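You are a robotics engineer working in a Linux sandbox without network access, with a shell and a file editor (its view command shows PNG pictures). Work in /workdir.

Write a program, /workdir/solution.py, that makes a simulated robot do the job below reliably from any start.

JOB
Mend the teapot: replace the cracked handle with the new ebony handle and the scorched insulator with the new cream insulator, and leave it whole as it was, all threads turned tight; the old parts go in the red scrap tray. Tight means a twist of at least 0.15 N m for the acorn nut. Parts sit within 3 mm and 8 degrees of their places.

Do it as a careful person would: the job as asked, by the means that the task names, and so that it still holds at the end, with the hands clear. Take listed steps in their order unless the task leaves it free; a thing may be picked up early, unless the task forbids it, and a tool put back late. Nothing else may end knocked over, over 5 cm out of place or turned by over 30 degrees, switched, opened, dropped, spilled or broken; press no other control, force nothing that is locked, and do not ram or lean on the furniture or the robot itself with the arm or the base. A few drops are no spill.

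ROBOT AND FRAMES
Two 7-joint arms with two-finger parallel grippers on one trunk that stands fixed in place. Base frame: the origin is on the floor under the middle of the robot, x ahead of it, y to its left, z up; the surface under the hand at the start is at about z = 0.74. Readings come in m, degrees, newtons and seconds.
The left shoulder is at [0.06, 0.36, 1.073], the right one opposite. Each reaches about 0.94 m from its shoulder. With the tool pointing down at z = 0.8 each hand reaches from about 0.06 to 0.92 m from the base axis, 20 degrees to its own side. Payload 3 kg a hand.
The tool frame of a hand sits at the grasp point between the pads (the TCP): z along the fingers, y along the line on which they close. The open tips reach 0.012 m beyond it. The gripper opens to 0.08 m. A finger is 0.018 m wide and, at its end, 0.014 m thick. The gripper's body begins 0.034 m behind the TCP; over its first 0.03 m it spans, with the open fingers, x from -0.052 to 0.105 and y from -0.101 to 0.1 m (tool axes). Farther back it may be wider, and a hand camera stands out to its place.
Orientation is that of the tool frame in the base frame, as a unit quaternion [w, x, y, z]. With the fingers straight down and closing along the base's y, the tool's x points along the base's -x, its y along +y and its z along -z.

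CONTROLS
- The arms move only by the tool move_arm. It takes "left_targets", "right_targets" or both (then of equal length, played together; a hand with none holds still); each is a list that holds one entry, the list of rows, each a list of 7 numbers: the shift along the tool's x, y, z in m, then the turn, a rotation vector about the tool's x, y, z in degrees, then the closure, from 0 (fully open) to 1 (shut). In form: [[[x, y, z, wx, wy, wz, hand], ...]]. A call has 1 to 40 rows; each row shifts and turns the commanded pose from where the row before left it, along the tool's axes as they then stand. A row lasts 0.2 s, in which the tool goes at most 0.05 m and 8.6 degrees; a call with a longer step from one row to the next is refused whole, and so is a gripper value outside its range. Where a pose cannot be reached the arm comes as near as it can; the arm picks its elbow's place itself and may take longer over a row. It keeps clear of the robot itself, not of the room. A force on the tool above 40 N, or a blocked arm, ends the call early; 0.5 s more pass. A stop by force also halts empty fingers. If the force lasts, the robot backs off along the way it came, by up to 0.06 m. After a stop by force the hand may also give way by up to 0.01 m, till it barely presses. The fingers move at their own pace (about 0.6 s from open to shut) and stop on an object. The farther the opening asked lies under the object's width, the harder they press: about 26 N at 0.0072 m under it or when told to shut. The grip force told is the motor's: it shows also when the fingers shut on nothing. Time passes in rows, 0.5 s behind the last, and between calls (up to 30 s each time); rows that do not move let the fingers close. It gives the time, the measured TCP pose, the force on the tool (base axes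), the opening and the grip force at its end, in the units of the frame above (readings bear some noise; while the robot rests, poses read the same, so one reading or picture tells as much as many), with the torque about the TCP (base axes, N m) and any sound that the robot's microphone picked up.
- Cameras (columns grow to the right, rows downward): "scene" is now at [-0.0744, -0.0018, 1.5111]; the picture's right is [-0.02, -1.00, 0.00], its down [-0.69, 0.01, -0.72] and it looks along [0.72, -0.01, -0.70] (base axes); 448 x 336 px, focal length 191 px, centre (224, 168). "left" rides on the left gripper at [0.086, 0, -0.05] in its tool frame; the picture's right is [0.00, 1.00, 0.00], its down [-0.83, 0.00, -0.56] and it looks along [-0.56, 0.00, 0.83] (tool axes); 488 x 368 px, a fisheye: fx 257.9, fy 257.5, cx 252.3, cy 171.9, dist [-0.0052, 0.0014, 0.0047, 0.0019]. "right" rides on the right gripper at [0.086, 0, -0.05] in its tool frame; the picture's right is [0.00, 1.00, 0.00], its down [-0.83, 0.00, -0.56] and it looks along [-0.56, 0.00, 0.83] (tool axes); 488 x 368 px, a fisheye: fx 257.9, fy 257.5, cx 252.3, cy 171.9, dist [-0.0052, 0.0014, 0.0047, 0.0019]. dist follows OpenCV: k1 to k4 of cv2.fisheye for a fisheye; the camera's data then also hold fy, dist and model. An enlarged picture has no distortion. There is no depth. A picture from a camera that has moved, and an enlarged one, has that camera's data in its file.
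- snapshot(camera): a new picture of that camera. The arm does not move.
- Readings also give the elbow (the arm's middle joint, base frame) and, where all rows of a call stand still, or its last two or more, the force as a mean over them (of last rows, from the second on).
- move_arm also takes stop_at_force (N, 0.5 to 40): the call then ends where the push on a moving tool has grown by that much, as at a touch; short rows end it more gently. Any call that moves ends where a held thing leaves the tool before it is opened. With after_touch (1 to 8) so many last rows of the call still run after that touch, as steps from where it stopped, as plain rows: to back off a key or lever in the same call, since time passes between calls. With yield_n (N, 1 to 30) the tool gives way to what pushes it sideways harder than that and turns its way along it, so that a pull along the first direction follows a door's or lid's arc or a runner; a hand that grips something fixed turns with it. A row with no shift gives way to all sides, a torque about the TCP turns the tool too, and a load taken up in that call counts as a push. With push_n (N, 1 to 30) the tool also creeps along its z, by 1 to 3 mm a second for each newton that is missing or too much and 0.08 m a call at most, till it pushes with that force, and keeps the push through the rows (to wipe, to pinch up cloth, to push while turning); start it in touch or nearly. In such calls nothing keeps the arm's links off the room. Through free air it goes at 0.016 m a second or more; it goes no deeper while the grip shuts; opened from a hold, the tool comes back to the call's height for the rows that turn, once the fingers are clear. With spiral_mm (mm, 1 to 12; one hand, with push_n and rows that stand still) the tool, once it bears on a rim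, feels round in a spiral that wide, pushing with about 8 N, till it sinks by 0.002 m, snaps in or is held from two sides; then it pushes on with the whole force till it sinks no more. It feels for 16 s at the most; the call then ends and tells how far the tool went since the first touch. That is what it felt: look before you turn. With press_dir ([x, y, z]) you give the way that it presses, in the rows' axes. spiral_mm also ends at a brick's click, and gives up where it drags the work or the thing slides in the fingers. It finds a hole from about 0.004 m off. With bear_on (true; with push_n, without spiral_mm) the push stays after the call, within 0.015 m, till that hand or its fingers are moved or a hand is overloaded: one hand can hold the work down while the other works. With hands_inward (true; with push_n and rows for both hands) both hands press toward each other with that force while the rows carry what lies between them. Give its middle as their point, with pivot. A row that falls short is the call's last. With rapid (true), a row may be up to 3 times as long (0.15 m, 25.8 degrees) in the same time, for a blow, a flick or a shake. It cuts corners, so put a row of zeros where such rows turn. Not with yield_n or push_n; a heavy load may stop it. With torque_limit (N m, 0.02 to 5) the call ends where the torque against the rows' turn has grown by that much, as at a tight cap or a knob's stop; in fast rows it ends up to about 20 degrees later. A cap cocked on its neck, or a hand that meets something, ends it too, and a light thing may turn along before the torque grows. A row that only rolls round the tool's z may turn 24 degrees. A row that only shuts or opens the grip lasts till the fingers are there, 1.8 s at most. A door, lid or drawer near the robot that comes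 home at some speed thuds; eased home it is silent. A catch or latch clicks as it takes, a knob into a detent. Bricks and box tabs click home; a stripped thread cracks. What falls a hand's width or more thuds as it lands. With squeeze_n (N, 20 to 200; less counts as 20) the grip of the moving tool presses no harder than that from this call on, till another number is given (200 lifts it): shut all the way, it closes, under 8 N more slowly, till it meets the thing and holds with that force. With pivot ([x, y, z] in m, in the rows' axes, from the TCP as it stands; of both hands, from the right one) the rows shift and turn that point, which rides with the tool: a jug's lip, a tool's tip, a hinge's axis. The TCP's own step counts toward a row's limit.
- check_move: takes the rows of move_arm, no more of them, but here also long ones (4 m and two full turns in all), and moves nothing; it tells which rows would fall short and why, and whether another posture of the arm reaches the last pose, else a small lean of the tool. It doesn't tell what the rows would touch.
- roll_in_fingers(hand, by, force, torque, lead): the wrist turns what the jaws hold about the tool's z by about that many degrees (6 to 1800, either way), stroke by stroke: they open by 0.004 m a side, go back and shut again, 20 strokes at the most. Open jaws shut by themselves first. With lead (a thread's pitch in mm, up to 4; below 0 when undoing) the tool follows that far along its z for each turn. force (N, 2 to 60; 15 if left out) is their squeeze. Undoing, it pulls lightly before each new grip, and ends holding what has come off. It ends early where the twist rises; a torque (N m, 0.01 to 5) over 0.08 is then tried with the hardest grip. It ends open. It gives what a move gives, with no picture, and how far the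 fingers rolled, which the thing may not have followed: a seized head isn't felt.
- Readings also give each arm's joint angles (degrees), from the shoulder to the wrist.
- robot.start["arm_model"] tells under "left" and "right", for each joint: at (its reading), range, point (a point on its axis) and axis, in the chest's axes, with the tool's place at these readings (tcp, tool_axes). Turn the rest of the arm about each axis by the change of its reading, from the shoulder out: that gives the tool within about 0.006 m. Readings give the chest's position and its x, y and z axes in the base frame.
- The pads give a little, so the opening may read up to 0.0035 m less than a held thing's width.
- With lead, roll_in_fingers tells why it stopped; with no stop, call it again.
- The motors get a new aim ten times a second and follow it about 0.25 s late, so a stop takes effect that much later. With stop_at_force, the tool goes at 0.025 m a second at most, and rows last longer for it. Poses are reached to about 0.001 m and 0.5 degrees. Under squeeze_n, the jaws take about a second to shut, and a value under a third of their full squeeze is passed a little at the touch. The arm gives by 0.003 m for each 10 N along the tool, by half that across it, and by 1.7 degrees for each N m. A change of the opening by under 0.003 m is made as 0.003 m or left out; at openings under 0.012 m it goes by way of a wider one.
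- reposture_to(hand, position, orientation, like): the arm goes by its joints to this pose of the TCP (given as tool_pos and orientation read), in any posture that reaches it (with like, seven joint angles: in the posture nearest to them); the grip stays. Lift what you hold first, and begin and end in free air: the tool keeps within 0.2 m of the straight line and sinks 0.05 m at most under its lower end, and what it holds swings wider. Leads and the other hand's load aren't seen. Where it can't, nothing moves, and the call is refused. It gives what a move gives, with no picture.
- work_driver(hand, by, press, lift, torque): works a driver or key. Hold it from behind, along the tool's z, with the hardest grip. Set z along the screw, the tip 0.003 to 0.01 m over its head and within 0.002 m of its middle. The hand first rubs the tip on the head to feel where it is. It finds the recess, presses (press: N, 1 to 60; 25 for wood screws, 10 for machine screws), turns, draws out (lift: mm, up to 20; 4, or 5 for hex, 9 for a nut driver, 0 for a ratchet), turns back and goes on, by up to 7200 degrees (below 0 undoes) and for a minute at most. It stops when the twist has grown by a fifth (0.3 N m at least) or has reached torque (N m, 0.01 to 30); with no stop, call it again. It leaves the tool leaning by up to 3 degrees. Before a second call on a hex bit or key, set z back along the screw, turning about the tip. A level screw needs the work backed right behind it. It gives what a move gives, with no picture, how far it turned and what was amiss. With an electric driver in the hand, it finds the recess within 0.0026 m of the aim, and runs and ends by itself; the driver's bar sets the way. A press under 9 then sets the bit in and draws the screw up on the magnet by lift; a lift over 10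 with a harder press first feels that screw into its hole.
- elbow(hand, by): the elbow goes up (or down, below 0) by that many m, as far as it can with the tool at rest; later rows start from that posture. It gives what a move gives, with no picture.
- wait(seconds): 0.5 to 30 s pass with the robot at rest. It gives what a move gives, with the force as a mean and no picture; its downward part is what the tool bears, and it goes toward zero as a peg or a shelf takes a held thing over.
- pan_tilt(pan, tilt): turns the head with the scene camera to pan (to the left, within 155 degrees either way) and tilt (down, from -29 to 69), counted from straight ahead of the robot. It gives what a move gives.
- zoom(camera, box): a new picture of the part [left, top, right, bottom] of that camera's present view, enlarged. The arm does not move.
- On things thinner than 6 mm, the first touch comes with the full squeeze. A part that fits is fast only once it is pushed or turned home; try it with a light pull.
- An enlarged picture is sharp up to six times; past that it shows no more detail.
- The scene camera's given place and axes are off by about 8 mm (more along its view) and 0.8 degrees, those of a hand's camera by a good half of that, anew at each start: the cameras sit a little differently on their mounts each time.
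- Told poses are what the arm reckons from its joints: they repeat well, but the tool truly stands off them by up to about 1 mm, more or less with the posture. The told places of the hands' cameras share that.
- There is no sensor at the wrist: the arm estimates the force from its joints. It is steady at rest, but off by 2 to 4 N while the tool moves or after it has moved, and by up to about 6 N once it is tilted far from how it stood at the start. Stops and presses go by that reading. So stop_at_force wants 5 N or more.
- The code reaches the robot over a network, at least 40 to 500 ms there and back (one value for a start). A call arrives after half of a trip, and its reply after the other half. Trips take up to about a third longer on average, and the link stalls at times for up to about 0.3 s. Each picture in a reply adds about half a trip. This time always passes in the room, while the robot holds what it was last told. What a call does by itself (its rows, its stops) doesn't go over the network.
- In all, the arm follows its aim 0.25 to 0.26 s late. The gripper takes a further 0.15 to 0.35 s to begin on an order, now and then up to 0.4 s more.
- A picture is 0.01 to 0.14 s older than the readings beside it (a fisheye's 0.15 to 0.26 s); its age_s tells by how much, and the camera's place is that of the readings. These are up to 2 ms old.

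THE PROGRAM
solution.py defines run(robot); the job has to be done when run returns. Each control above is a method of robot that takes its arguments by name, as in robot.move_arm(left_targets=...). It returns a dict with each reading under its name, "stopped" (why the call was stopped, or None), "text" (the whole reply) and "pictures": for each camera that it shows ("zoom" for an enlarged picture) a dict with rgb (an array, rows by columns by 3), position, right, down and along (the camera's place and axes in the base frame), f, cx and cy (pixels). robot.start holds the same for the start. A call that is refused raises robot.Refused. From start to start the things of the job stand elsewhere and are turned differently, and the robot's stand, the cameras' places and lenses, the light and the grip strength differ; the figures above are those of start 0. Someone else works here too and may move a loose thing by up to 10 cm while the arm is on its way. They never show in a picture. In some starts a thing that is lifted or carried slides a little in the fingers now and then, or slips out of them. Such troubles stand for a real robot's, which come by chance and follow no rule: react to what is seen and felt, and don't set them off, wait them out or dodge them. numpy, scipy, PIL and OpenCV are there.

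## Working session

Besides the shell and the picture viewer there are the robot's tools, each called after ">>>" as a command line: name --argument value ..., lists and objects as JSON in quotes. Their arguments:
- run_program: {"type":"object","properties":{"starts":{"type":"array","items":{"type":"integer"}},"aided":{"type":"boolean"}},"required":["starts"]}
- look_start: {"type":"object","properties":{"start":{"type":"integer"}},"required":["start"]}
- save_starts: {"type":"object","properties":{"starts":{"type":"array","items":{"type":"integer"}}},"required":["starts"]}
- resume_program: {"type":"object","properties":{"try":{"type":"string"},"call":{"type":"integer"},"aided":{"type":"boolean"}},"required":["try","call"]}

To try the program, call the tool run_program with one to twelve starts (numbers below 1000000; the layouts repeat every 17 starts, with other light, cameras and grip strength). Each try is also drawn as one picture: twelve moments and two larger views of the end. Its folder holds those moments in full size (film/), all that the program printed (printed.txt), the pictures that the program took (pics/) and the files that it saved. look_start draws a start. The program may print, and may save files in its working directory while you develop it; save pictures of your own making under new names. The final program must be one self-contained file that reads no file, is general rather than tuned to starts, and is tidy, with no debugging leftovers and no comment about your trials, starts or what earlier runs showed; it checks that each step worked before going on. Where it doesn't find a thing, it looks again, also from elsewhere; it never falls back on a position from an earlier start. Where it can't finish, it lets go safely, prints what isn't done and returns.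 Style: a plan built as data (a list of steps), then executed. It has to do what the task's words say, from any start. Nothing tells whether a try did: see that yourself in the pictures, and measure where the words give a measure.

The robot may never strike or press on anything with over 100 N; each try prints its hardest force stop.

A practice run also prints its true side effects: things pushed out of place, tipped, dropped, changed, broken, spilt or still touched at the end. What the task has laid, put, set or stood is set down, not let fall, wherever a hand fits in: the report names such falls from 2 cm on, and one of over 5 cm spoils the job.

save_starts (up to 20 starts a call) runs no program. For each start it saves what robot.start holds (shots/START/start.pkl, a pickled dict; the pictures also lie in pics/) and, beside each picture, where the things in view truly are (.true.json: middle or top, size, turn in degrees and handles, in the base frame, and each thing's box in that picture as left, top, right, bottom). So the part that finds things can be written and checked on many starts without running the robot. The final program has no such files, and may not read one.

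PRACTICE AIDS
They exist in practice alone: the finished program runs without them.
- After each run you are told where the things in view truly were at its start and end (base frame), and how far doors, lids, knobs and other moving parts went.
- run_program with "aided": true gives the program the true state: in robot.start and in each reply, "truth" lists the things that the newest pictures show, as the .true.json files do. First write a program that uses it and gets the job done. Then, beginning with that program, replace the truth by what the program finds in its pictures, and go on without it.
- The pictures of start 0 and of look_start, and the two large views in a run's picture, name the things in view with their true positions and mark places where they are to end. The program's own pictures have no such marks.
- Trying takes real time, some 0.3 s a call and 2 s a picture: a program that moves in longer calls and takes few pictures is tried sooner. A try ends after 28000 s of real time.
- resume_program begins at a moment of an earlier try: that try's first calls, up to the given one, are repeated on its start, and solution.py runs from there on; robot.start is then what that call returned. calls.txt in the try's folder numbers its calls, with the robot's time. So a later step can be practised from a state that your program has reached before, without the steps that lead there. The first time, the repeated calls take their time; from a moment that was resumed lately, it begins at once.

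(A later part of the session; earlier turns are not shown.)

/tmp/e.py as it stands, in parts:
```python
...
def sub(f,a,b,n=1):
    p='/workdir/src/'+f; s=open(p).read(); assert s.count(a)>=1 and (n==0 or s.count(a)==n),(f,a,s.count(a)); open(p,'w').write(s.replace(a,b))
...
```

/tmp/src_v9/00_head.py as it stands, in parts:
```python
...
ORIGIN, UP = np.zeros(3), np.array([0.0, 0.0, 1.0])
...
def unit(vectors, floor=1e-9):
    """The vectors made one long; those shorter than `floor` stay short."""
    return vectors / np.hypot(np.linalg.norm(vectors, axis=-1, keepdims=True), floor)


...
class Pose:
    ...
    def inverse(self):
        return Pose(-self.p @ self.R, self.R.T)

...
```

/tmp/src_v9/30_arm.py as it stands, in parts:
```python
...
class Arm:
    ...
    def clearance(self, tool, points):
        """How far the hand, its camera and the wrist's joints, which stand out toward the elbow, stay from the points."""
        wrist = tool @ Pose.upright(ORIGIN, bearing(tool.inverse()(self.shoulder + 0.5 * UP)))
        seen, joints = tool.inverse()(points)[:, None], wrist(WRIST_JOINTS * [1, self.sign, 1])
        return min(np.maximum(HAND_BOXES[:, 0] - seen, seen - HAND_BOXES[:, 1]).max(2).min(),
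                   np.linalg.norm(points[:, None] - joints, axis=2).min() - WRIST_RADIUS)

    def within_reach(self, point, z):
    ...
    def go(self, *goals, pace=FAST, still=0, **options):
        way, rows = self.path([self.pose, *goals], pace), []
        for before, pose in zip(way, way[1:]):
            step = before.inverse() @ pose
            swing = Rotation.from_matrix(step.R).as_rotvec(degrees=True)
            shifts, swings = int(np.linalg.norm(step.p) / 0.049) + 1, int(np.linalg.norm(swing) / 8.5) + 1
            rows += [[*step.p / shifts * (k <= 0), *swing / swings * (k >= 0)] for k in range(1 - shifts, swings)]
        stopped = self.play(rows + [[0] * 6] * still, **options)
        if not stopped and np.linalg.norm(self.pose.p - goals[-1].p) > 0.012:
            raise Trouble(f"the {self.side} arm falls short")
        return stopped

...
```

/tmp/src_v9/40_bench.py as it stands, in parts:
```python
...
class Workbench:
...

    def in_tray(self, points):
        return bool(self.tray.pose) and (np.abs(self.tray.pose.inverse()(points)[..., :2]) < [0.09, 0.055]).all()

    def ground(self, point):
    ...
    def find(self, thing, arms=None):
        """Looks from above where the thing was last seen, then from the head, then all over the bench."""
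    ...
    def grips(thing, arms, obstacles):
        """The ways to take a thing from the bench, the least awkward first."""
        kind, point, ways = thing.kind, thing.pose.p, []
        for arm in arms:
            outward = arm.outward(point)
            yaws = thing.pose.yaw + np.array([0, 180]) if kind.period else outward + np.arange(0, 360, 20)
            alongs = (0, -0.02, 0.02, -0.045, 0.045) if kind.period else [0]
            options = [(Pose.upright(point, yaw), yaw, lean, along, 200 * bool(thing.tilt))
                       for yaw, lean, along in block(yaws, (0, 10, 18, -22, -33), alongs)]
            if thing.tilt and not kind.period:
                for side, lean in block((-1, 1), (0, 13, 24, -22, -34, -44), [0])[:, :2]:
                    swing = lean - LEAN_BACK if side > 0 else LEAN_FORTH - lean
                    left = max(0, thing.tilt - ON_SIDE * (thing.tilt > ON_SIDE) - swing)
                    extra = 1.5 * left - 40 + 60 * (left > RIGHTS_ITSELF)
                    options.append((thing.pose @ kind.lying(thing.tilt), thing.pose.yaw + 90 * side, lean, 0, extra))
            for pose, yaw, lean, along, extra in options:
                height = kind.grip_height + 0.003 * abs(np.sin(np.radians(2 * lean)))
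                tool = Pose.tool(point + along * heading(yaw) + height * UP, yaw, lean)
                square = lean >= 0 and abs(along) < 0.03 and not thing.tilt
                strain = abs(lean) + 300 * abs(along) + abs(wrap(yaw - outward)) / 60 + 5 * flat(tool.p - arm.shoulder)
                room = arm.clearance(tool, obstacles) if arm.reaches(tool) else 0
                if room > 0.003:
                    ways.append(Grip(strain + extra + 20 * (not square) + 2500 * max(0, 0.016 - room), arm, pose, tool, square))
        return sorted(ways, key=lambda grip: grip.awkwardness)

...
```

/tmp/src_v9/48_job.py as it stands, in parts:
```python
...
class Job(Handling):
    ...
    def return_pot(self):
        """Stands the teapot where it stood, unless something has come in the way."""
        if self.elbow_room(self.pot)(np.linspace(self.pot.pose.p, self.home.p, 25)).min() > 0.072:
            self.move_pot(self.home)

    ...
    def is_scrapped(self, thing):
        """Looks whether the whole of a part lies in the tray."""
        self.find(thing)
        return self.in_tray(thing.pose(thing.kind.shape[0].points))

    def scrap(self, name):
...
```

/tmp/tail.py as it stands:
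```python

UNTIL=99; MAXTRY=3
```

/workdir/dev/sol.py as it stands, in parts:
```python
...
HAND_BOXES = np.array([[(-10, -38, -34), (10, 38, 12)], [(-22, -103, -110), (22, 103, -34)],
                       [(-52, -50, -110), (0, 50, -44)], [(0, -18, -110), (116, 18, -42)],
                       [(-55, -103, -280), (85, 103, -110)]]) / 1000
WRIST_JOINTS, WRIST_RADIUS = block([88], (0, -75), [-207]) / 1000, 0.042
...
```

```bash
cd /workdir && cat src/48_job.py src/10_shapes.py
```

```text
# ---------------------------------------------------------------- the steps

THREAD_TURNS = 6.0
FREE_TURNS = 6.38
TIGHT = 0.15
PLACES_IN_TRAY = {"cracked handle": (0, -0.015, 0), "scorched insulator": (-0.03, 0.026, 0)}


class Job(Handling):
    def spin(self, arm, nut, turns):
        """Turns the nut in the fingers, stroke by stroke, until it is undone by `turns`; on a tight nut they slip."""
        while abs(turns - nut.turns) > 0.01:
            way = np.sign(turns - nut.turns)
            axis = self.pot.pose(nut.seat.p) + (NUT.grip_height + max(nut.turns, 0) * PITCH) * UP
            stroke = min(abs(turns - nut.turns) * 360, 2 * WRIST_PLAY)
            arm.open(0.034)
            arm.roll(arm.angles(arm.pose)[0] - arm.easy_yaw(axis) + way * min(stroke - 36, WRIST_PLAY))
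            if np.linalg.norm(arm.pose.p - axis) > 0.0008:
                arm.go(Pose(axis, arm.pose.R))
            arm.shut(NUT.width)
            arm.held = Pose.tool(NUT.grip_height * UP, 0).inverse()
            before = arm.angles(arm.pose)[0]
            arm.roll(-way * stroke, PITCH)
            nut.turns += (arm.angles(arm.pose)[0] - before) / 360

    @contextmanager
    def steadied(self, arm, nut):
        """Meanwhile this arm holds the end of the handle that is away from the nut."""
        if not self.watch_pot(arm.other, nut):
            raise Trouble("the teapot has shifted")
        end = self.pot.pose([-np.sign(nut.seat.p[0]) * 0.064, 0, HANDLE_SEAT + 0.006])
        tool = Pose.tool(end, bearing(self.pot.pose.p - end), 60)
        near, far = tool @ Pose(-0.06 * UP), tool @ Pose(-0.16 * UP)
        arm.closure = 0.4
        arm.go(far, near)
        if arm.go(tool, pace=0.005, stop_at_force=12):
            raise Trouble("the fingers met something on their way to the handle's end")
        arm.shut(0.022)
        yield
        arm.open(0.045)
        arm.go(near, far, arm.rest)

    @staticmethod
    def resistance(arm):
        """Turns on in small steps; gives the twist if the nut stands so firm that its flutes force the pads apart."""
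        arm.open(0.034)
        arm.roll(-70)
        arm.roll(4)
        arm.shut(NUT.width)
        readings = [(arm.opening, arm.twist)]
        for _ in range(12):
            arm.roll(4.5)
            readings.append((arm.opening, arm.twist))
        openings, twists = np.array(readings).T
        forced = (openings - np.minimum.accumulate(openings)).max() > 0.00045
        return np.sort(twists)[-3:].mean() - twists[0] if forced else 0.0

    def survey(self):
        self.panorama = self.overview()
        self.spot(self.pot, self.panorama, BENCH_GRID)

    def calibrate(self, side):
        """Learns how the hand's camera sits, by turning the hand over the teapot."""
        arm = self.arms[side]
        views, shape = [self.find(self.pot, [arm])], self.kind_of(self.pot).shape
        for swing in (45, -45, -135):
            over = arm.within_reach(self.pot.pose.p, BENCH + 0.215)
            arm.go(Pose.tool(over, arm.outward(over) + swing * arm.sign), still=2)
            views.append(arm.look(self.pot.pose(0.13 * UP), 0.1))
        seeds = [settle([view], shape, self.pot.pose, [0.016, 0.016, 0.012, 0, 0, 0.06])[0] for view in views]
        pose, share = refine(views, shape, self.pot.pose, [0.01, 0.01, 0, 0.002, 0.002, 0.1],
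                             [0.004, 0.004, 0.008, 0.007, 0.007, 0.007], seeds)
        if share < 0.55:
            arm.mount = Mount()
            raise Trouble("the views of the teapot do not agree")
        self.pot.pose = Pose.upright(at_height(pose(0.15 * UP), BENCH), pose.yaw)
        arm.mount.doubt, self.portraits = 0.001, views
        self.map_bench(views)

    def examine(self):
        """Settles which way the spout points, which insulator is scorched and which nut is on which side."""
        def spout(pose):
            return sum(Outline(view, self.kind_of(self.pot).shape, pose, 3).nearest_edges()[1].mean() for view in self.portraits)

        def scorch(seat):
            points = (self.pot.pose @ seat)(turned([(10, 1), (10, 4)]) / 1000)[None]
            return sum(sample(view.red, view.pixels(points)).clip(0.3, 0.6).sum() for view in self.portraits)

        things = self.things
        self.home = self.pot.pose = max((self.pot.pose, self.pot.pose @ Pose.upright(ORIGIN, 180)), key=spout)
        for names, merit in ((("sound insulator", "scorched insulator"), scorch),
                             (("right nut", "left nut"), lambda seat: self.pot.pose(seat.p)[1])):
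            for name, seat in zip(names, sorted((things[name].seat for name in names), key=merit)):
                things[name].seat = seat
        things["ebony handle"].seat, things["new insulator"].seat = things["cracked handle"].seat, things["scorched insulator"].seat

    def chart(self):
        """Learns how the head's camera sits from where it shows the teapot, and takes stock of the bench."""
        seen = spot(self.panorama, self.kind_of(self.pot), patch(self.home.p, 0.2, 0.2))
        if seen:
            rays = unit(self.panorama[0].camera.inverse()([seen(0.1 * UP), self.home(0.1 * UP)]))
            self.head.error = self.head.error @ Pose(ORIGIN, turn(np.cross(*rays)))
        self.map_bench(self.panorama)
        for name in ("scrap tray", "leaflet", "ebony handle", "new insulator"):
            self.spot(self.things[name], self.panorama, BENCH_GRID)

    def locate(self, name):
        self.find(self.things[name])

    def bring_pot(self):
        self.move_pot(self.work_place([part for part in self.standing() if part.seat and not self.in_tray(part.pose.p)]))

    def keep_pot_handy(self):
        if self.stretch(self.pot.pose) > REACH + 0.012 or abs(self.across()) > 14:
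            self.bring_pot()

    def return_pot(self):
        """Stands the teapot where it stood, unless something has come in the way."""
        if self.elbow_room(self.pot)(np.linspace(self.pot.pose.p, self.home.p, 25)).min() > 0.072:
            self.move_pot(self.home)

    def take_off_nut(self, side):
        arm, nut = self.arms[side], self.things[f"{side} nut"]
        if not nut.fitted:
            self.make_ready(nut, [arm])
            return
        self.keep_pot_handy()
        self.grasp_on_pot(arm, nut)
        if nut.turns < 0.7:
            with self.steadied(arm.other, nut):
                self.spin(arm, nut, 0.8)
        self.spin(arm, nut, max(nut.turns, FREE_TURNS - 0.5))
        self.spin(arm, nut, max(nut.turns, FREE_TURNS))
        self.watch_pot(arm, nut)
        for _ in range(10):
            if self.comes_free(arm):
                self.lift_off(arm, nut)
                self.lay_aside(arm)
                return
            self.spin(arm, nut, nut.turns + 0.07)
        raise Trouble(f"the {nut.name} does not come off")

    def is_scrapped(self, thing):
        """Looks whether the whole of a part lies in the tray."""
        self.find(thing)
        return self.in_tray(thing.pose(thing.kind.shape[0].points))

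    def scrap(self, name):
        thing, arm = self.things[name], self.nearest(self.tray.pose.p)
        self.find(self.tray, [arm])
        if thing.fitted:
            self.keep_pot_handy()
            self.grasp_on_pot(arm, thing)
            if not self.comes_free(arm):
                raise Trouble(f"the {name} does not come off")
            self.lift_off(arm, thing)
        self.pick(thing, [arm])
        tray = Pose.upright(self.tray.pose.p, 90 + wrap(self.tray.pose.yaw - 90, 180))
        point = tray(PLACES_IN_TRAY[name])
        yaw = arm.angles(self.facing(arm, point, tray.yaw + (0 if thing.kind.period else 90), Pose.tool(ORIGIN, 0)))[0]
        tool = self.landing(arm, point, yaw)
        self.carry(arm, tool.at_least(OVER_BENCH + 0.02))
        if settle([arm.look(tray.p, 0.12)], TRAY.shape, tray, [0.005, 0.005, 0.001, 0, 0, 0.04])[1] < 0.4:
            raise Trouble("the tray is no longer where it was seen")
        self.set_down(arm, tool)
        if not self.is_scrapped(thing):
            raise Trouble(f"the {name} is not in the tray")

    def check_scrap(self):
        self.find(self.tray)
        for name in PLACES_IN_TRAY:
            if not self.is_scrapped(self.things[name]):
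                self.scrap(name)

    def fit(self, name):
        thing = self.things[name]
        if not thing.fitted:
            self.keep_pot_handy()
            arm = self.pick(thing, self.arms.values())
            self.put_on(arm, thing.seat)
            arm.open(thing.kind.width + 0.014)
            arm.go(arm.pose.raised(0.045), pace=SLOW)
        gap = self.gap_under(min(self.arms.values(), key=lambda each: flat(each.pose.p - self.pot.pose.p)), thing)
        if gap is None:
            thing.lose(self.pot.pose(thing.seat.p))
            raise Trouble(f"the {name} is not on the teapot")
        if gap > 0.0025:
            raise Trouble(f"the {name} stands {gap * 1000:.0f} mm over its seat")

    def start_nut(self, arm, nut):
        """Sets the nut on its stud and turns it about its own axis, as far as the wrist goes, before letting go."""
        nut.turns = THREAD_TURNS
        self.put_on(self.pick(nut, [arm]), nut.perch)
        axis, room = Pose((arm.pose @ arm.held).p), arm.angles(arm.pose)[0] - arm.easy_yaw(arm.pose.p) + WRIST_PLAY
        arm.go(*(axis @ Pose.upright(-angle / 360 * PITCH * UP, -angle) @ axis.inverse() @ arm.pose
                 for angle in np.linspace(0, room, int(room / 7.5) + 2)))
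        nut.turns -= room / 360
        arm.open(0.034)
        arm.go(Pose.tool(at_height(self.pot.pose(nut.seat.p), arm.pose.p[2]), arm.angles(arm.pose)[0]), pace=CREEP)

    def put_on_nut(self, side):
        arm, nut = self.arms[side], self.things[f"{side} nut"]
        self.keep_pot_handy()
        if nut.fitted:
            self.grasp_on_pot(arm, nut)
        else:
            self.start_nut(arm, nut)
        self.spin(arm, nut, min(nut.turns, 0.7))
        with self.steadied(arm.other, nut):
            for _ in range(4):
                self.spin(arm, nut, min(-0.9, nut.turns - 0.5))
                twist = self.resistance(arm)
                if twist >= TIGHT:
                    break
            nut.turns = 0
            arm.open(0.04)
        arm.go(arm.pose.raised(0.03), pace=SLOW)
        if (self.gap_under(arm, nut) or 0) > 0.002 or twist < TIGHT:
            raise Trouble(f"the {nut.name} does not come tight")
        print(f"The {nut.name} holds against {twist:.2f} N m.")

    def finish(self):
        for arm in self.arms.values():
            arm.park()

    def let_go(self):
        """Lowers what a hand still holds till it bears on something, and opens the fingers."""
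        for arm in self.arms.values():
            if arm.load:
                arm.lower(Pose(at_height(arm.pose.p, BENCH), arm.pose.R))
                arm.open(0.04)

    def back_off(self):
        """Frees the hands from the work, lays down what they carry and sees whether a lost part is on its seat."""
        for arm in sorted(self.arms.values(), key=lambda each: -each.angles(each.pose)[1]):
            if not arm.load and arm.closure == 1.0:
                arm.open(0.04)
            if arm.angles(arm.pose)[1] > 45:
                arm.go(arm.pose @ Pose(-0.14 * UP), arm.rest)
            elif arm.wound_up and not arm.load:
                arm.park()
            elif arm.pose.p[2] < OVER_POT:
                arm.go(arm.pose.at_least(OVER_POT), pace=SLOW)
        for arm in self.arms.values():
            if arm.load:
                arm.load.fallen = True
                self.lay_aside(arm)
        for part in self.missing():
            if self.gap_under(self.nearest(part.pose.p), part) is not None:
                part.fitted, part.fallen = True, False

# ---------------------------------------------------------------- what the things look like

class Piece:
    """A convex part of a thing; `tone` tells whether it is darker (-1) or lighter (1) than what is behind it."""

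    def __init__(self, millimetres, tone=0, trust=1.0):
        hull = ConvexHull(np.asarray(millimetres, float) / 1000)
        self.points = hull.points[hull.vertices]
        self.faces = np.unique(hull.equations.round(6), axis=0)
        self.tone, self.trust = tone, trust

    def moved(self, pose):
        twin = copy(self)
        normals = self.faces[:, :3] @ pose.R.T
        twin.points, twin.faces = pose(self.points), np.c_[normals, self.faces[:, 3] - normals @ pose.p]
        return twin

    def hides(self, points, eye, margin):
        """Which of the points cannot be seen from `eye`, the piece being thicker by `margin`."""
        middle = self.points.mean(0)
        rays = (points - eye) / np.linalg.norm(points - eye, axis=1)[:, None]
        size = np.linalg.norm(self.points - middle, axis=1).max()
        near = np.linalg.norm(np.cross(rays, middle - eye), axis=1) < size + 0.002
        here = points[near] @ self.faces[:, :3].T + self.faces[:, 3] - margin
        there = self.faces[:, :3] @ eye + self.faces[:, 3] - margin
        crossing = here / (here - there + 1e-12)
        enter = np.where(there < here, crossing, 0).max(1, initial=0)
        near[near] = enter < np.where(there >= here, crossing, 1).min(1, initial=1)
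        return near


def turned(profile, sides=48):
    """Points of a body of revolution from (radius, height) pairs."""
    return np.array([radius * heading(360 * k / sides) + z * UP for radius, z in profile for k in range(sides)])


def rounded(corners, radius, sides=16):
    """Points of balls set at the corners."""
    ball = turned([radius * heading(a)[:2] for a in np.linspace(-90, 90, sides // 2 + 1)], sides)
    return (np.array(corners, float)[:, None] + ball).reshape(-1, 3)


def block(xs, ys, zs):
    return np.array([(x, y, z) for x in xs for y in ys for z in zs], float)


def pipe(knots, trust):
    """A bent rod through (x, z, radius) knots."""
    balls = [rounded([(x, 0, z)], radius) for x, z, radius in knots]
    return [Piece(np.vstack(pair), trust=trust) for pair in zip(balls, balls[1:])]


def border(x, y, z, count=5):
    steps = np.linspace(-1, 1, count)
    return np.vstack([block(x * steps, (-y, y), [z]), block((-x, x), y * steps, [z])])


def placed(shape, pose):
    return [piece.moved(pose) for piece in shape]


def columns(points):
    """The points, given in millimetres, and those below them down to the bench."""
    return np.vstack([points * [1, 1, share] for share in np.linspace(0.1, 1, 10)]) / 1000


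@dataclass
class Kind:
    """Sizes are counted from the middle of the underside; a probe is a colour and level points that show it.

    It looks the same again after a turn of `period` degrees (0: it is round), and may fall over by `tilts`.
    """
    shape: list
    probes: list
    period: float
    width: float = 0.022
    grip_height: float = 0.0145
    tilts: tuple = ()

    def lying(self, tilt):
        """Its pose when it has rolled over by `tilt` on the spot where it stood."""
        points, roll = self.shape[0].points, turn([np.radians(tilt), 0, 0])
        return Pose(-at_height(roll[:, 2] * points[:, 2].max() / 2, (points @ roll[2]).min()), roll)


def handle_kind(colour):
    bar = Piece(rounded(block((-63, 63), (-7.8, 7.8), (3.2, 12.8)), 3), -1)
    holes = [Piece(turned([(3.4, 15.9), (3.4, 16)], 24) + [x, 0, 0], -1) for x in (-44, 44)]
    return Kind([bar, *holes], [(colour, border(56, 4, 12)), ("ground", border(82, 26, 8))], 180, tilts=(ON_SIDE,))


def ring_kind(colour):
    shape = [Piece(turned([(9.6, 0), (10.4, 0.7), (10.4, 10.3), (9.6, 11)])), Piece(turned([(3.4, 10.9), (3.4, 11)], 24), -1)]
    return Kind(shape, [(colour, turned([(6.5, 11)], 12)), ("ground", turned([(21, 5)], 16))], 0, 0.020, 0.014, (ON_SIDE,))


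STUD, STUD_TOP = 0.044, 0.164
RING_SEAT, HANDLE_SEAT, NUT_SEAT = 0.128, 0.139, 0.155
TRAY_FLOOR = 0.004
ON_SHOULDER, ON_SIDE, ON_DOME = 48, 90, 139

NUT = Kind([Piece(turned([(8.5, 0), (11.75, 4), (12.2, 9), (12.1, 14), (10.7, 17.5), (7.2, 20.7), (1, 22)]), trust=0.5)],
           [("pale", turned([(2, 18), (6, 18)], 8)), ("not pale", turned([(25, 11)], 16))], 0, 0.024)
NUT_FOOT = [Piece(turned([(8.7, 0), (8.7, 0.1)])), Piece(turned([(3, -0.1), (3, 0)], 24))]
TRAY = Kind([Piece(np.vstack([turned([(6, 0), (10, 24)], 16) + c for c in block((-85, 85), (-50, 50), [0])]))],
            [("red", border(82, 46, 14)), ("not red", border(106, 74, 14))], 180)
LEAFLET = Kind([Piece(np.vstack([block((0, 193), (-210, 210), [0]), block([135], (-210, 210), [265])]))],
               [("cream", block((12, 24), np.linspace(-195, 195, 9), [10])),
                ("bench", np.vstack([block([-20], np.linspace(-200, 200, 9), [0]), block((0, 10, 20), (-235, 235), [0])]))], 360)
POST = (pipe([(51, 68, 4.3), (55.5, 82, 4.3), (52, 97, 4.2), (44.5, 113, 4)], 0.3)
        + [Piece(turned([(4.5, 118), (8, 123), (9, 128)]) + [44, 0, 0], trust=0.5),
           Piece(turned([(2.9, 128), (2.9, 163.3), (2.3, 164)], 24) + [44, 0, 0])])
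BELLY = [(51, 0), (63, 12), (68.3, 34), (68.3, 36), (65, 52), (59, 63), (46, 74), (34, 80)]
POT = Kind([Piece(turned(BELLY, 64), trust=0.4), Piece(turned([(3.5, 93), (7.4, 98), (7.4, 101), (5, 105.5), (1, 107)]), -1),
            *pipe([(87, 46, 7), (101, 70, 5.3), (111, 77, 4.8)], 0.3), *POST, *placed(POST, Pose.upright(ORIGIN, 180))],
           [("silver", turned([(25, 62), (45, 62)], 12)), ("bench", turned([(84, 40)], 24)),
            ("silver", block((98, 104, 110), [0], [72]))], 360)
FINGER = [Piece(block((-10, 10), (-1, 15), (-12, 13))),
          Piece(np.vstack([block((-11, 11), (7, 18), [-8]), block((-12, 12), (13, 40), [-40])]))]

POT_BULK = columns(np.vstack([turned([(68, 45), (55, 68), (34, 85)], 24), block(np.linspace(-66, 66, 9), (-12, 12), [178]),
                              block((80, 95, 110, 120), (-6, 6), [82])]))
BAR_BULK, KNOB_BULK = border(66, 11, 16, 12) / 1000, turned([(12, 10), (12, 20)], 12) / 1000
TRAY_BULK = np.vstack([border(95, 60, z, 25) for z in (12, 24)]) / 1000
LEAFLET_BULK = np.vstack([block([z / 2], np.linspace(-210, 210, 29), [z]) for z in range(10, 270, 17)]) / 1000
HAND_BOXES = np.array([[(-10, -38, -34), (10, 38, 12)], [(-22, -103, -110), (22, 103, -34)],
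                       [(-52, -50, -110), (0, 50, -44)], [(0, -18, -110), (116, 18, -42)],
                       [(-55, -103, -280), (85, 103, -110)]]) / 1000
WRIST_JOINTS, WRIST_RADIUS = block([88], (0, -75), [-207]) / 1000, 0.042
```

```bash
cd /workdir && cat dev/e.py dev/build.sh dev/mk.py && sed -n 1,80p dev/dry.py && cat dev/kin.py | head -80
```

```text
import re
def sub(f,a,b,n=1):
    p='/workdir/src/'+f; s=open(p).read(); assert s.count(a)>=1 and (n==0 or s.count(a)==n),(f,a,s.count(a)); open(p,'w').write(s.replace(a,b))
def cut(f,a,b,new):
    p='/workdir/src/'+f; s=open(p).read(); i=s.index(a); j=s.index(b,i) if b else len(s); open(p,'w').write(s[:i]+new+s[j:])
#!/bin/sh
# build.sh [extra files appended]  -> solution.py ; always refreshes dev/sol.py
cd /workdir; cat src/*.py > dev/sol.py; cat src/*.py "$@" > solution.py; python3 -c "import solution"
#!/usr/bin/env python3
# mk.py [until=N] [tries=N] [state=runs/x/stateNN.pkl] [extra=file]
import sys,subprocess,pickle,base64,zlib
a=dict(x.split('=') for x in sys.argv[1:]); t='\nUNTIL=%s; MAXTRY=%s\n'%(a.get('until',99),a.get('tries','ATTEMPTS'))
if 'state' in a:
    raw=open(a['state'],'rb').read(); t+='STATE=%r\n'%base64.b64encode(zlib.compress(raw)); print('call',pickle.loads(raw)['call'])
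if 'extra' in a: t+=open(a['extra']).read()
open('/tmp/tail.py','w').write(t); subprocess.run('dev/build.sh dev/hook.py /tmp/tail.py; rm -f log.txt',shell=True,cwd='/workdir')
import sys,time,traceback; sys.path.insert(0,'/workdir/dev')
from t_spot import *
import sol
class Fake:
    class Refused(Exception): pass
    def __init__(s,n):
        s.start=FR(n).start; s.d=dict(s.start); s.t=0; s.bad={}; s.step=0
    def move_arm(s,**kw):
        a='left' if 'left_targets' in kw else 'right'; arm=s.job.arms[a]; P=arm.pose; rows=kw[a+'_targets'][0]; assert 1<=len(rows)<=40
        who='/'.join([f.name for f in traceback.extract_stack()[:-1] if f.name not in('play','go','arrive','<lambda>')][-2:])
        obs=s.job.obstacles() if s.job.standing() else None
        for r in rows:
            r=np.array(r); assert np.linalg.norm(r[:3])<=.05 and (np.linalg.norm(r[3:6])<=8.6 or abs(r[5])<=24 and not r[3:5].any()),r
            P=P.nudged(np.r_[r[:3],np.radians(r[3:6])]); s.t+=.2
            e=flat(P(WRIST)-arm.shoulder); w=abs(arm.angles(P)[0]-arm.easy_yaw(P.p))
            for k,v,b in (('far',e*1e3,e>REACH+.004),('near',-e*1e3,e<.27),('wrist',w,w>WRIST_PLAY+6)):
                if b: s.bad[s.step,who,k]=max(s.bad.get((s.step,who,k),-1e9),round(v))
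            if obs is not None and not any(k in who for k in('grasp','spin','comes_free','lift_off','lower','peck','steadied','move_pot','resistance','open','shut','roll','put_on','fit')):
                c=arm.clearance(P,obs)
                if c<.003 and not who.endswith('set_down'): s.bad[s.step,who,'clear']=(round(c*1e3),(P.p*1e3).round().tolist())
        s.t+=.8; x,y,z,w=Rotation.from_matrix(P.R).as_quat()
        s.d.update({a+'_tool_pos':P.p,a+'_orientation':[w,x,y,z],a+'_opening':max(.022,.08*(1-rows[-1][6])),'stopped':None}); return s.d
class V0:
    def __init__(s): s.blockers=[]
    def shows(s,*a): return True
def dry(n,setup=None,verbose=False):
    d=load(n); T=d['truth']; r=Fake(n); J=r.job=Job(r); out=[]
    V=[View(x['pic'],J.head) for x in d['views'] if x['tag'] in('tile','potfar','barfar','ringfar','trayfar')]; J.map_bench(V)
    for name,tn in NAMES.items(): J.things[name].pose=Pose.upright(at_height(T[tn]['centre'],BENCH),T[tn]['yaw']+180)
    t=T['teapot leaflet']; J.things['leaflet'].pose=Pose.upright(at_height(t['centre'],BENCH),t['yaw']+90)@Pose(np.array([-.0965,0,0]))
    m=Mount(); J.portraits=[View(x['pic'],m) for x in d['views'] if x['tag'] in('pot',)][:4]
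    J.home=J.pot.pose; th=J.things; th["ebony handle"].seat, th["new insulator"].seat = th["cracked handle"].seat, th["scorched insulator"].seat
    def jspot(thing,*a): return True
    J.spot=jspot; J.map_bench=lambda v:0; J.resistance=lambda a:.3
    for a in J.arms.values(): a.look=lambda *a,**k:V0(); a.park()
    sol.settle=lambda v,s,p,sp:(p,.9); sol.lie_of=lambda v,k,g,o:(g,0); sol.print=lambda *a:0
    def tell(name,fmt):
        old=getattr(J,name)
        def f(*a,**k):
            t=time.time(); x=old(*a,**k); out.append(fmt(x)+('(%.0fs)'%(time.time()-t) if time.time()-t>1.5 else '')); return x
        setattr(J,name,f)
    tell('work_place',lambda P:'' if P is J.pot.pose else 'W%d,%d/%d'%(*P.p[:2]*1e3,P.yaw))
    tell('best_grip',lambda g:'G-' if not g else 'G%s%.0f%s'%(g.arm.side[0],g.awkwardness,'' if g.square else '!'))
    tell('free_place',lambda P:'F%d,%d'%(*P.p[:2]*1e3,))
    for a in J.arms.values():
        def lower(goal,force=6,a=a,old=a.lower):
            if a.load and a.load.kind is NUT and goal.p[2]>.85 and flat((goal@a.held).p-J.pot.pose(a.load.seat.p))>.003: old(goal.raised(.005)); return .003
            return old(goal,force)
        a.lower=lower
    if setup: setup(J,r)
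    for i,step in list(enumerate(PLAN))[5:]:
        r.step=i
        try: step[1](J,*step[2:])
        except Trouble as e: out.append('FAIL %d %s'%(i,e)); break
    print(n,'home %d,%d/%d'%(*J.home.p[:2]*1e3,J.home.yaw),*filter(None,out),'back %d'%(flat(J.pot.pose.p-J.home.p)*1e3),'t%d'%r.t); 
    if r.bad: print('    ',r.bad)
if __name__=='__main__':
    for n in ([int(a) for a in sys.argv[1:]] or STARTS): dry(n)
import numpy as np,pickle
from scipy.spatial.transform import Rotation as Rot
np.set_printoptions(suppress=True,linewidth=200,precision=3)
def down(yaw, tilt=0.0):
    return (Rot.from_euler('z', yaw, degrees=True) * Rot.from_quat([0, 1, 0, 0]) * Rot.from_euler('y', tilt, degrees=True)).as_matrix()
class Chain:
    def __init__(s,start,side):
        m=start['arm_model'][side]; s.side=side
        s.at=np.array(m['at']); s.range=np.array(m['range']); s.P=np.array(m['point'])+start['chest position']; s.A=np.array(m['axis']); s.A/=np.linalg.norm(s.A,axis=1)[:,None]
        s.tcp=np.array(m['tcp'])+start['chest position']; s.R=np.array(m['tool_axes']).T
    def fk(s,q):
        R=np.eye(3); t=np.zeros(3); P=[];A=[]
        Rs=Rot.from_rotvec(s.A*np.radians(q-s.at)[:,None]).as_matrix()
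        for p,a,r in zip(s.P,s.A,Rs):
            P.append(R@p+t);A.append(R@a); t=t+R@(p-r@p); R=R@r
        return R@s.tcp+t,R@s.R,np.array(P),np.array(A)
    def ik(s,p,R,q,n=60,fix3=None):
        q=np.array(q,float)
        if fix3 is not None: q[2]=fix3
        for i in range(n):
            c,Rc,P,A=s.fk(q)
            e=np.r_[p-c,0.3*Rot.from_matrix(R@Rc.T).as_rotvec()]
            err=np.linalg.norm(e)
            if err<2e-4: break
            J=np.vstack([np.cross(A,c-P).T,0.3*A.T])
            if fix3 is not None: J[:,2]=0
            q=np.clip(q+np.degrees(J.T@np.linalg.solve(J@J.T+1e-4*np.eye(6),e*min(1,0.06/err))),s.range[:,0]+3,s.range[:,1]-3)
        return q,err
    def balls(s,q):
        c,R,P,A=s.fk(q); b=A[5]*(1 if s.side=='right' else -1); f=A[4]*np.sign(A[4]@(P[5]-P[3]))
        L=[(P[5]+u*b-v*f,r) for u,v,r in [(0,0,.06),(.075,0,.06),(.085,.07,.04),(.08,.14,.04),(.05,.18,.055),(0,.24,.065),(0,.32,.07)]]+[(P[3],.11)]
        L+=[(c+R@[x,y,-z],r) for x,y,z,r in [(0,0,.14,.055),(0,0,.2,.06),(0,0,.25,.06),(0,.07,.07,.045),(0,-.07,.07,.045),(0,0,.07,.05),(.075,0,.065,.04)]]
        return np.array([l[0] for l in L]),np.array([l[1] for l in L])
def gap(a,b):
    D=np.linalg.norm(a[0][:,None]-b[0],axis=2)-a[1][:,None]-b[1]; return round(D.min(),3),tuple(map(int,np.unravel_index(D.argmin(),D.shape)))
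if __name__=='__main__':
    st=pickle.load(open('shots/0/start.pkl','rb')); L=Chain(st,'left');R=Chain(st,'right'); Z=np.array([0,0,1.])
    print(L.fk(np.array([35.8,31.3,-17.1,97.9,11.1,52.7,89.2]))[0])
    for f in (-20,0,20):
        ql,e=L.ik(np.array([.732,.16,.8155]),down(-140,-20),[20,20,0,100,0,60,-100],fix3=f); qr,e2=R.ik(np.array([.607,.047,.975]),down(-66),R.at)
        print('crash',ql,qr,gap(L.balls(ql),R.balls(qr)))
    qr,e=R.ik(np.array([.599,.051,.884]),down(38,-60),R.at); 
    for y in (-230,-120,-50):
        ql,e=L.ik(np.array([.684,.118,.909]),down(y),[20,20,0,100,0,60,y+25]); print('ok',gap(L.balls(ql),R.balls(qr)))
    for C in [(0.724,-0.081),(.705,.069),(.52,.22),(.51,.046),(.62,.1),(.66,.19)]:
      C=np.array([*C,0]); print(C)
      for sd in range(40,141,20):
        s=np.array([np.cos(np.radians(sd)),np.sin(np.radians(sd)),0]); out=[]
        for H,W,P,N,az,tl in [(L,R,C+.106*s+.815*Z,C-.044*s,sd-180,(30,45,60)),(R,L,C-.064*s+.885*Z,C+.044*s,sd,(50,65))]:
          for t in tl:
            best=None
            for f in (0,20,40):
                qh,e=H.ik(P,down(az,-t),[20,20,0,100,0,60,-70],fix3=f)
                g=9
                for y in (-90,-45,0,45,90):
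                  for z in (.909,.96):
                    qw,e2=W.ik(N+z*Z,down(y),[20,20,0,100,0,60,0],fix3=20)
                    g=min(g,gap(H.balls(qh),W.balls(qw))[0])
                out.append('%4d%s'%(g*1000,'!' if e>1e-3 or qh[3]<45 else ('w' if e2>1e-3 else ' ')))
            out.append('|')
        print(' ',sd,''.join(out))
```

```bash
cd /workdir && ls runs/045_start202 && cat runs/045_start202/printed.txt | head -30 && cat runs/045_start215/printed.txt | head -30
```

```text
calls.txt
film
film.png
fit008.pkl
fit012.pkl
fit017.pkl
fit020.pkl
fit021.pkl
fit022.pkl
fit024.pkl
fit025.pkl
fit026.pkl
fit028.pkl
fit036.pkl
fit037.pkl
fit045.pkl
fit046.pkl
fit049.pkl
fit052.pkl
insp033.pkl
insp042.pkl
log.txt
pics
printed.txt
solution.py
spot004.pkl
spot005.pkl
spot009.pkl
spot013.pkl
spot014.pkl
spot015.pkl
spot018.pkl
spot029.pkl
spot034.pkl
spot038.pkl
spot043.pkl
spot047.pkl
spot048.pkl
spot050.pkl
spot053.pkl
spot054.pkl
spot055.pkl
spot056.pkl
spot057.pkl
spot058.pkl
spot059.pkl
spot060.pkl
spot061.pkl
spot062.pkl
spot063.pkl
spot064.pkl
spot065.pkl
spot066.pkl
state01.pkl
state02.pkl
state03.pkl
state04.pkl
state05.pkl
state06.pkl
state07.pkl
state08.pkl
state09.pkl
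state10.pkl
state11.pkl
state12.pkl
state13.pkl
trouble184.jpg
trouble185.jpg
trouble278.jpg
trouble279.jpg
trouble313.jpg
trouble314.jpg
take off the right nut: the right nut has left the fingers
fit the new insulator: the new insulator is no longer where it was seen
fit the new insulator: the new insulator cannot be got at
fit the new insulator: the new insulator cannot be got at
FAILED 13 fit the new insulator
wall 861 cpu 22
The left nut holds against 0.36 N m.
The right nut holds against 0.54 N m.
see that the old parts still lie in the tray: the cracked handle cannot be got at
see that the old parts still lie in the tray: the cracked handle cannot be got at
see that the old parts still lie in the tray: the cracked handle cannot be got at
FAILED 18 see that the old parts still lie in the tray
wall 1776 cpu 35
```

```bash
cd /workdir && (time python dev/dry.py > /tmp/dry_v9.txt 2>&1) 2>&1 | grep real; PYTHONPATH=dev python - <<'E'
from e import *
sub('40_bench.py','''    def in_tray(self, points):
        return bool(self.tray.pose) and (np.abs(self.tray.pose.inverse()(points)[..., :2]) < [0.09, 0.055]).all()
''','''    def in_tray(self, points, margin=0.0):
        return bool(self.tray.pose) and (np.abs(self.tray.pose.inverse()(points)[..., :2]) - margin < [0.09, 0.055]).all()
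''')
sub('48_job.py','''        """Looks whether the whole of a part lies in the tray."""
        self.find(thing)
        return self.in_tray(thing.pose(thing.kind.shape[0].points))
''','''        """Looks whether the whole of a part lies within the tray's rim."""
        self.find(thing)
        return self.in_tray(thing.pose(thing.kind.shape[0].points), 0.009)
''')
sub('48_job.py','''            if not self.is_scrapped(self.things[name]):
                self.scrap(name)
''','''            if not self.is_scrapped(self.things[name]):
                self.scrap(name)
        self.return_pot()
''')
sub('40_bench.py','(0, 10, 18, -22, -33), alongs','(0, 10, 18, -22, -33, -39), alongs')
sub('30_arm.py','''        """How far the hand, its camera and the wrist's joints, which stand out toward the elbow, stay from the points."""
''','''        """How far the hand, its camera, the wrist's joints and the forearm stay from the points."""
''')
sub('30_arm.py','''        return min(np.maximum(HAND_BOXES[:, 0] - seen, seen - HAND_BOXES[:, 1]).max(2).min(),
                   np.linalg.norm(points[:, None] - joints, axis=2).min() - WRIST_RADIUS)
''','''        forearm = np.vstack([joints + far * unit(self.shoulder + 0.2 * UP - joints[0]) for far in (0, 0.07, 0.14, 0.21)])
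        return min(np.maximum(HAND_BOXES[:, 0] - seen, seen - HAND_BOXES[:, 1]).max(2).min(),
                   cdist(points, forearm).min() - WRIST_RADIUS)
''')
sub('00_head.py','from scipy.spatial.transform','from scipy.spatial.distance import cdist\nfrom scipy.spatial.transform')
sub('30_arm.py','goals[-1].p) > 0.012','goals[-1].p) > 0.016')
E
dev/build.sh && (time python dev/dry.py > /tmp/dry_v10.txt 2>&1) 2>&1 | grep real; diff /tmp/dry_v9.txt /tmp/dry_v10.txt | cut -c1-260; wc -l /tmp/dry_v10.txt
```

```text
real	0m42.253s
real	0m45.732s
3c3
< 2 home 705,69/79 W624,91/90 F640,289 F680,-70 Gr14 Gl5 Gl4 Gr4 back 0 t818
---
> 2 home 705,69/79 W624,91/90(2s) F640,289 F680,-70 Gr14 Gl5 Gl4 Gr4 back 0 t818
24 /tmp/dry_v10.txt
```

```bash
cd /workdir && python dev/mk.py until=14 tries=4 state=runs/045_start202/state13.pkl && cat dev/hook.py | head -70
```

```text
call 271


# ================= dev hook
import pickle,time,base64,traceback,sys
np.set_printoptions(suppress=True,linewidth=200,precision=4)
STATE=None; UNTIL=99; MAXTRY=4
LOG=open('log.txt','w'); G={'n':0,'t':0,'v':0,'truth':[]}
def log(*a): print('%3d %5.0f'%(G['n'],G['t']),*a,file=LOG,flush=True)
class Proxy:
    def __init__(s,r): s._r=r; s.start=r.start; s.Refused=r.Refused
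    def __getattr__(s,k):
        def f(**kw):
            G['n']+=1; d=getattr(s._r,k)(**kw); G['t']=d.get('t',G['t']); G['d']=d
            if d.get('pictures'): G['pic']=list(d['pictures'].values())[0]; G['truth']=d.get('truth') or []
            if k=='reposture_to': log('REPOSTURE',kw['hand'],d[kw['hand']+'_joint angles'])
            if k=='move_arm':
                a='left' if 'left_targets' in kw else 'right'; w,x,y,z=d[a+'_orientation']; R=Rotation.from_quat([x,y,z,w]).as_matrix()
                who=[f.name for f in traceback.extract_stack()[-6:-2] if f.name not in('attempt','run','wrapped')]
                skip=('tool_pos','orientation','ft_force','_torque','opening','gripper_force','joint angles','elbow','chest','head pan','t: ','mean force')
                log(' ',a[0].upper(),'/'.join(who[-2:]),(np.array(d[a+'_tool_pos'])*1e3).round(1),'y%.0f'%wrap(bearing(R[:,1])-90),'o%.1f'%(d[a+'_opening']*1e3),'F',np.array(d[a+'_ft_force']),'Tz',d[a+'_torque'][2],'q%d,%d,%d,%d,%d,%d,%d'%tuple(d[a+'_joint angles']),'e%.2f'%d[a+'_elbow'][2],*(['STOP',d['stopped']] if d['stopped'] else []),*[l[:160] for l in d['text'].split('\n') if l and not d['stopped'] and not any(k in l[:24] for k in skip) and any(k in l for k in('sound','heard','short','slid'))])
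            return d
        return f
_vi=View.__init__
def vi(s,picture,*a,**k):
    _vi(s,picture,*a,**k); s.rgb=picture['rgb']; G['v']+=1; s.id=G['v']; G.get('last',[]).append(s); s.truth=G['truth']; s.pic={k:v for k,v in picture.items() if k!='rgb'}
View.__init__=vi
def pp(P): return '%s yaw %.1f'%((P.p*1e3).round(1),P.yaw)
def pk(S): return [(p.points,p.faces,p.tone,p.trust) for p in S]
_refine=refine
def refine(views,shape,pose,spread,*a,**k):
    P,q=_refine(views,shape,pose,spread,*a,**k); who=[f.name for f in traceback.extract_stack()[:-1] if f.name not in('settle','<listcomp>','<genexpr>','<lambda>')][-1]
    if who not in('spot','best_lie','nut_lie') and not(who=='calibrate' and len(views)==1):
        log('FIT',who,[v.id for v in views],pp(P),'q%.2f'%q)
        pickle.dump(dict(who=who,shape=pk(shape),pose=(P.p,P.R),prior=G.get('prior'),q=q,views=[dict(png=cv2.imencode('.png',v.rgb)[1],pic=v.pic,told=(v.told.p,v.told.R),err=(v.mount.error.p,v.mount.error.R),blockers=pk(v.blockers),truth=v.truth) for v in views]),open('fit%03d.pkl'%views[-1].id,'wb'))
        T=['%s %d,%d,%d %d/%d'%(t['name'][:5],*[round(c*1e3) for c in t['centre']],t['yaw'],t['tilt']) for t in views[-1].truth if 'centre' in t and any(n in t['name'] for n in('nut','handle','insul')) and flat(np.array(t['centre'])-P.p)<.08]
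        if T: log('   T','; '.join(T))
    return P,q
_settle=settle
def settle(views,shape,pose,*a,**k):
    G['prior']=(pose.p,pose.R); return _settle(views,shape,pose,*a,**k)
_spot=Job.spot
def jspot(s,thing,views,*a):
    r=_spot(s,thing,views,*a); log('SPOT',thing.name,[v.id for v in views],r and pp(thing.pose))
    pickle.dump(dict(who=thing.name,views=[dict(png=cv2.imencode('.png',v.rgb)[1],pic=v.pic,told=(v.told.p,v.told.R),err=(v.mount.error.p,v.mount.error.R),blockers=pk(v.blockers),truth=v.truth) for v in views]),open('spot%03d.pkl'%views[-1].id,'wb'))
    return r
Job.spot=jspot
_insp=Job.inspect
def jinsp(s,thing):
    G['last']=[]; r=_insp(s,thing); V=G.pop('last'); log('INSPECT',r,thing.name,[v.id for v in V],pp(thing.pose),'tilt',thing.tilt); log('   T',tt(G['truth']))
    pickle.dump(dict(who=thing.name,views=[vd(v) for v in V]),open('insp%03d.pkl'%V[-1].id,'wb')); return r
Job.inspect=jinsp
def vd(v): return dict(png=cv2.imencode('.png',v.rgb)[1],pic=v.pic,told=(v.told.p,v.told.R),err=(v.mount.error.p,v.mount.error.R),blockers=pk(v.blockers),truth=v.truth)
def told(name,fmt):
    old=getattr(Job,name)
    def wrapped(s,*a,**k):
        r=old(s,*a,**k); log(name.upper(),fmt(r)); return r
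    setattr(Job,name,wrapped)
told('gap_under',lambda r:r and round(r*1e3,1)); told('work_place',pp)
told('best_grip',lambda g:g and '%s awk %.0f %s sq %s'%(g.arm.side,g.awkwardness,g.arm.angles(g.tool).round(),g.square))
_print=print
def print(*a,**k):
    _print(*a,**k)
    if not k: log('PRINT',*a)
def enc(v):
    if isinstance(v,Pose): return ('P',v.p,v.R)
    if isinstance(v,Mount): return ('M',enc(v.error),v.doubt)
    if isinstance(v,Thing): return ('T',v.name)
    if isinstance(v,dict): return {k:enc(x) for k,x in v.items() if k not in('robot','other','arms','things','portraits','panorama','rgb','kind')}
    return v
def dec(v,job):
```

>>> resume_program --try "045_start202" --call 283 --aided true

```text
start 202: the program ran to its end; ended at 705 s after 80 calls; force stops 0; side effects: none; picture: runs/046_start202/film.png
truly, at the start (base frame, m): silver teapot middle [0.705, 0.151, 0.822], turned -121.0 degrees; cream insulator middle [0.81, -0.028, 0.745], turned -143.0 degrees; cream insulator middle [0.67, 0.092, 0.873], turned -121.0 degrees; ebony handle middle [0.854, 0.374, 0.748], turned 177.0 degrees; acorn nut middle [0.715, 0.167, 0.906], turned -121.0 degrees; acorn nut middle [0.67, 0.092, 0.906], turned -121.0 degrees; cracked handle middle [0.692, 0.13, 0.887], turned -121.0 degrees; scorched insulator middle [0.715, 0.167, 0.873], turned -121.0 degrees; pot scrap top [0.8, -0.24, 0.744], turned -93.0 degrees
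truly, at the end (base frame, m): silver teapot middle [0.673, 0.07, 0.822], turned -100.0 degrees; cream insulator middle [0.872, 0.03, 0.745], turned -141.0 degrees; cream insulator middle [0.661, 0.001, 0.873], turned -89.0 degrees; ebony handle middle [0.854, 0.374, 0.748], turned 177.0 degrees; acorn nut middle [0.741, 0.31, 0.751], turned 68.0 degrees; acorn nut middle [0.67, -0.072, 0.751], turned 157.0 degrees; cracked handle middle [0.815, -0.24, 0.752], turned -93.0 degrees; scorched insulator middle [0.774, -0.271, 0.749], turned -93.0 degrees; pot scrap top [0.8, -0.24, 0.744], turned -93.0 degrees; teapot leaflet middle [1.067, 0.073, 0.873], turned -92.0 degrees; red scrap tray middle [0.8, -0.24, 0.752], turned -93.0 degrees
fit the new insulator: the new insulator cannot be got at
fit the new insulator: the new insulator cannot be got at
fit the new insulator: the new insulator cannot be got at
fit the new insulator: the new insulator cannot be got at
FAILED 13 fit the new insulator
wall 149 cpu 7
```

```bash
cd /workdir && grep -v "^ *[0-9]* *[0-9]*   [LR] " runs/046_start202/log.txt | cut -c1-170 | head -40; sed -n 70,120p dev/hook.py
```

```text
  1   602 ===== 13 fit the new insulator
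  3   603 SPOT new insulator [1] [873.2  30.1 740. ] yaw 0.0
  3   603 BEST_GRIP None
  3   603 BEST_GRIP None
  3   603 WORK_PLACE [660.  44. 740.] yaw 90.0
  9   619 FIT sight_pot [2, 3] [662.  102.8 740.2] yaw 98.2 q0.68
  9   619    T cream 669,60,873 -81/0
 19   639 SPOT teapot [4] [668.2  45.1 740. ] yaw 79.6
 22   645 SPOT new insulator [5] [872.5  29.2 740. ] yaw 0.0
 22   645 BEST_GRIP None
 22   645 BEST_GRIP None
 22   645 WORK_PLACE [668.2  45.1 740. ] yaw 79.6
 24   647 SPOT new insulator [6] [872.2  29.4 740. ] yaw 0.0
 24   647 BEST_GRIP None
 24   647 BEST_GRIP None
 24   647 WORK_PLACE [668.2  45.1 740. ] yaw 79.6
 26   649 SPOT new insulator [7] [872.1  29.3 740. ] yaw 0.0
 26   649 BEST_GRIP None
 26   649 BEST_GRIP None
 26   649 WORK_PLACE [668.2  45.1 740. ] yaw 79.6
 28   651 SPOT new insulator [8] [872.   29.5 740. ] yaw 0.0
 28   651 BEST_GRIP None
 28   651 BEST_GRIP None
 28   651 WORK_PLACE [668.2  45.1 740. ] yaw 79.6
 30   654 SPOT new insulator [9] [872.2  29.3 740. ] yaw 0.0
 30   654 BEST_GRIP None
 30   654 BEST_GRIP None
 30   654 WORK_PLACE [668.2  45.1 740. ] yaw 79.6
 32   656 SPOT new insulator [10] [872.5  29.3 740. ] yaw 0.0
 32   656 BEST_GRIP None
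 32   656 BEST_GRIP None
 32   656 WORK_PLACE [668.2  45.1 740. ] yaw 79.6
 32   656 PRINT fit the new insulator: the new insulator cannot be got at
 32   656 TROUBLE
 33   656    T cream 872,30,745 -141/0; cream 661,1,873 -89/0; ebony 854,374,748 177/0; acorn 741,310,751 68/0; acorn 670,-72,751 157/0; crack 815,-240,752 -93/0; scorc 7
 34   656    T cream 872,30,745 -141/0; cream 661,1,873 -89/0; ebony 854,374,748 177/0; acorn 741,310,751 68/0; acorn 670,-72,751 157/0; crack 815,-240,752 -93/0; scorc 7
 36   659 SPOT new insulator [11] [871.9  29.3 740. ] yaw 0.0
 36   659 BEST_GRIP None
 36   659 BEST_GRIP None
 36   659 WORK_PLACE [668.2  45.1 740. ] yaw 79.6
def dec(v,job):
    if isinstance(v,tuple) and isinstance(v[0],str): return Pose(*v[1:]) if v[0]=='P' else Mount(dec(v[1],job),v[2]) if v[0]=='M' else job.things[v[1]]
    if isinstance(v,dict): return {k:dec(x,job) for k,x in v.items()}
    return v
def run(robot):
    global ATTEMPTS
    ATTEMPTS=MAXTRY; t0=time.time(); robot=Proxy(robot); first=0
    if STATE:
        import zlib; S=pickle.loads(zlib.decompress(base64.b64decode(STATE))); now=robot.wait(seconds=.5)
        robot.start=dict(now,pictures={k:dict(a['lens'],rgb=np.zeros((368,488,3))) for k,a in S['arms'].items()})
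    job=Job(robot)
    if STATE:
        first=S['next']; job.__dict__.update(dec(S['job'],job))
        for k,a in S['arms'].items(): a.pop('lens'); job.arms[k].__dict__.update(dec(a,job)); job.arms[k].note(now)
        for k,a in S['things'].items(): job.things[k].__dict__.update(dec(a,job))
    if 'experiment' in globals(): return experiment(job)
    for i,step in list(enumerate(PLAN))[first:UNTIL]:
        log('=====',i,step[0]); ok=attempt(job,*step)
        if not ok: print('FAILED',i,step[0]); break
        pickle.dump(dict(next=i+1,call=G['n'],job=enc(job.__dict__),arms={k:enc(a.__dict__) for k,a in job.arms.items()},things={k:enc(a.__dict__) for k,a in job.things.items()}),open('state%02d.pkl'%(i+1),'wb'))
    print('wall %.0f cpu %.0f'%(time.time()-t0,time.process_time()))
_bo=Job.back_off
def bo(s):
    log('TROUBLE')
    for c in('left','right'):
        s.robot.snapshot(camera=c); cv2.imwrite('trouble%03d.jpg'%G['n'],G['pic']['rgb'][...,::-1]); log('   T',tt(G['truth']))
    _bo(s)
def tt(T): return '; '.join('%s %d,%d,%d %d/%d'%(t['name'][:5],*[round(c*1e3) for c in t['centre']],t['yaw'],t['tilt']) for t in T if 'centre' in t and any(n in t['name'] for n in('nut','handle','insul')))
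Job.back_off=bo
```

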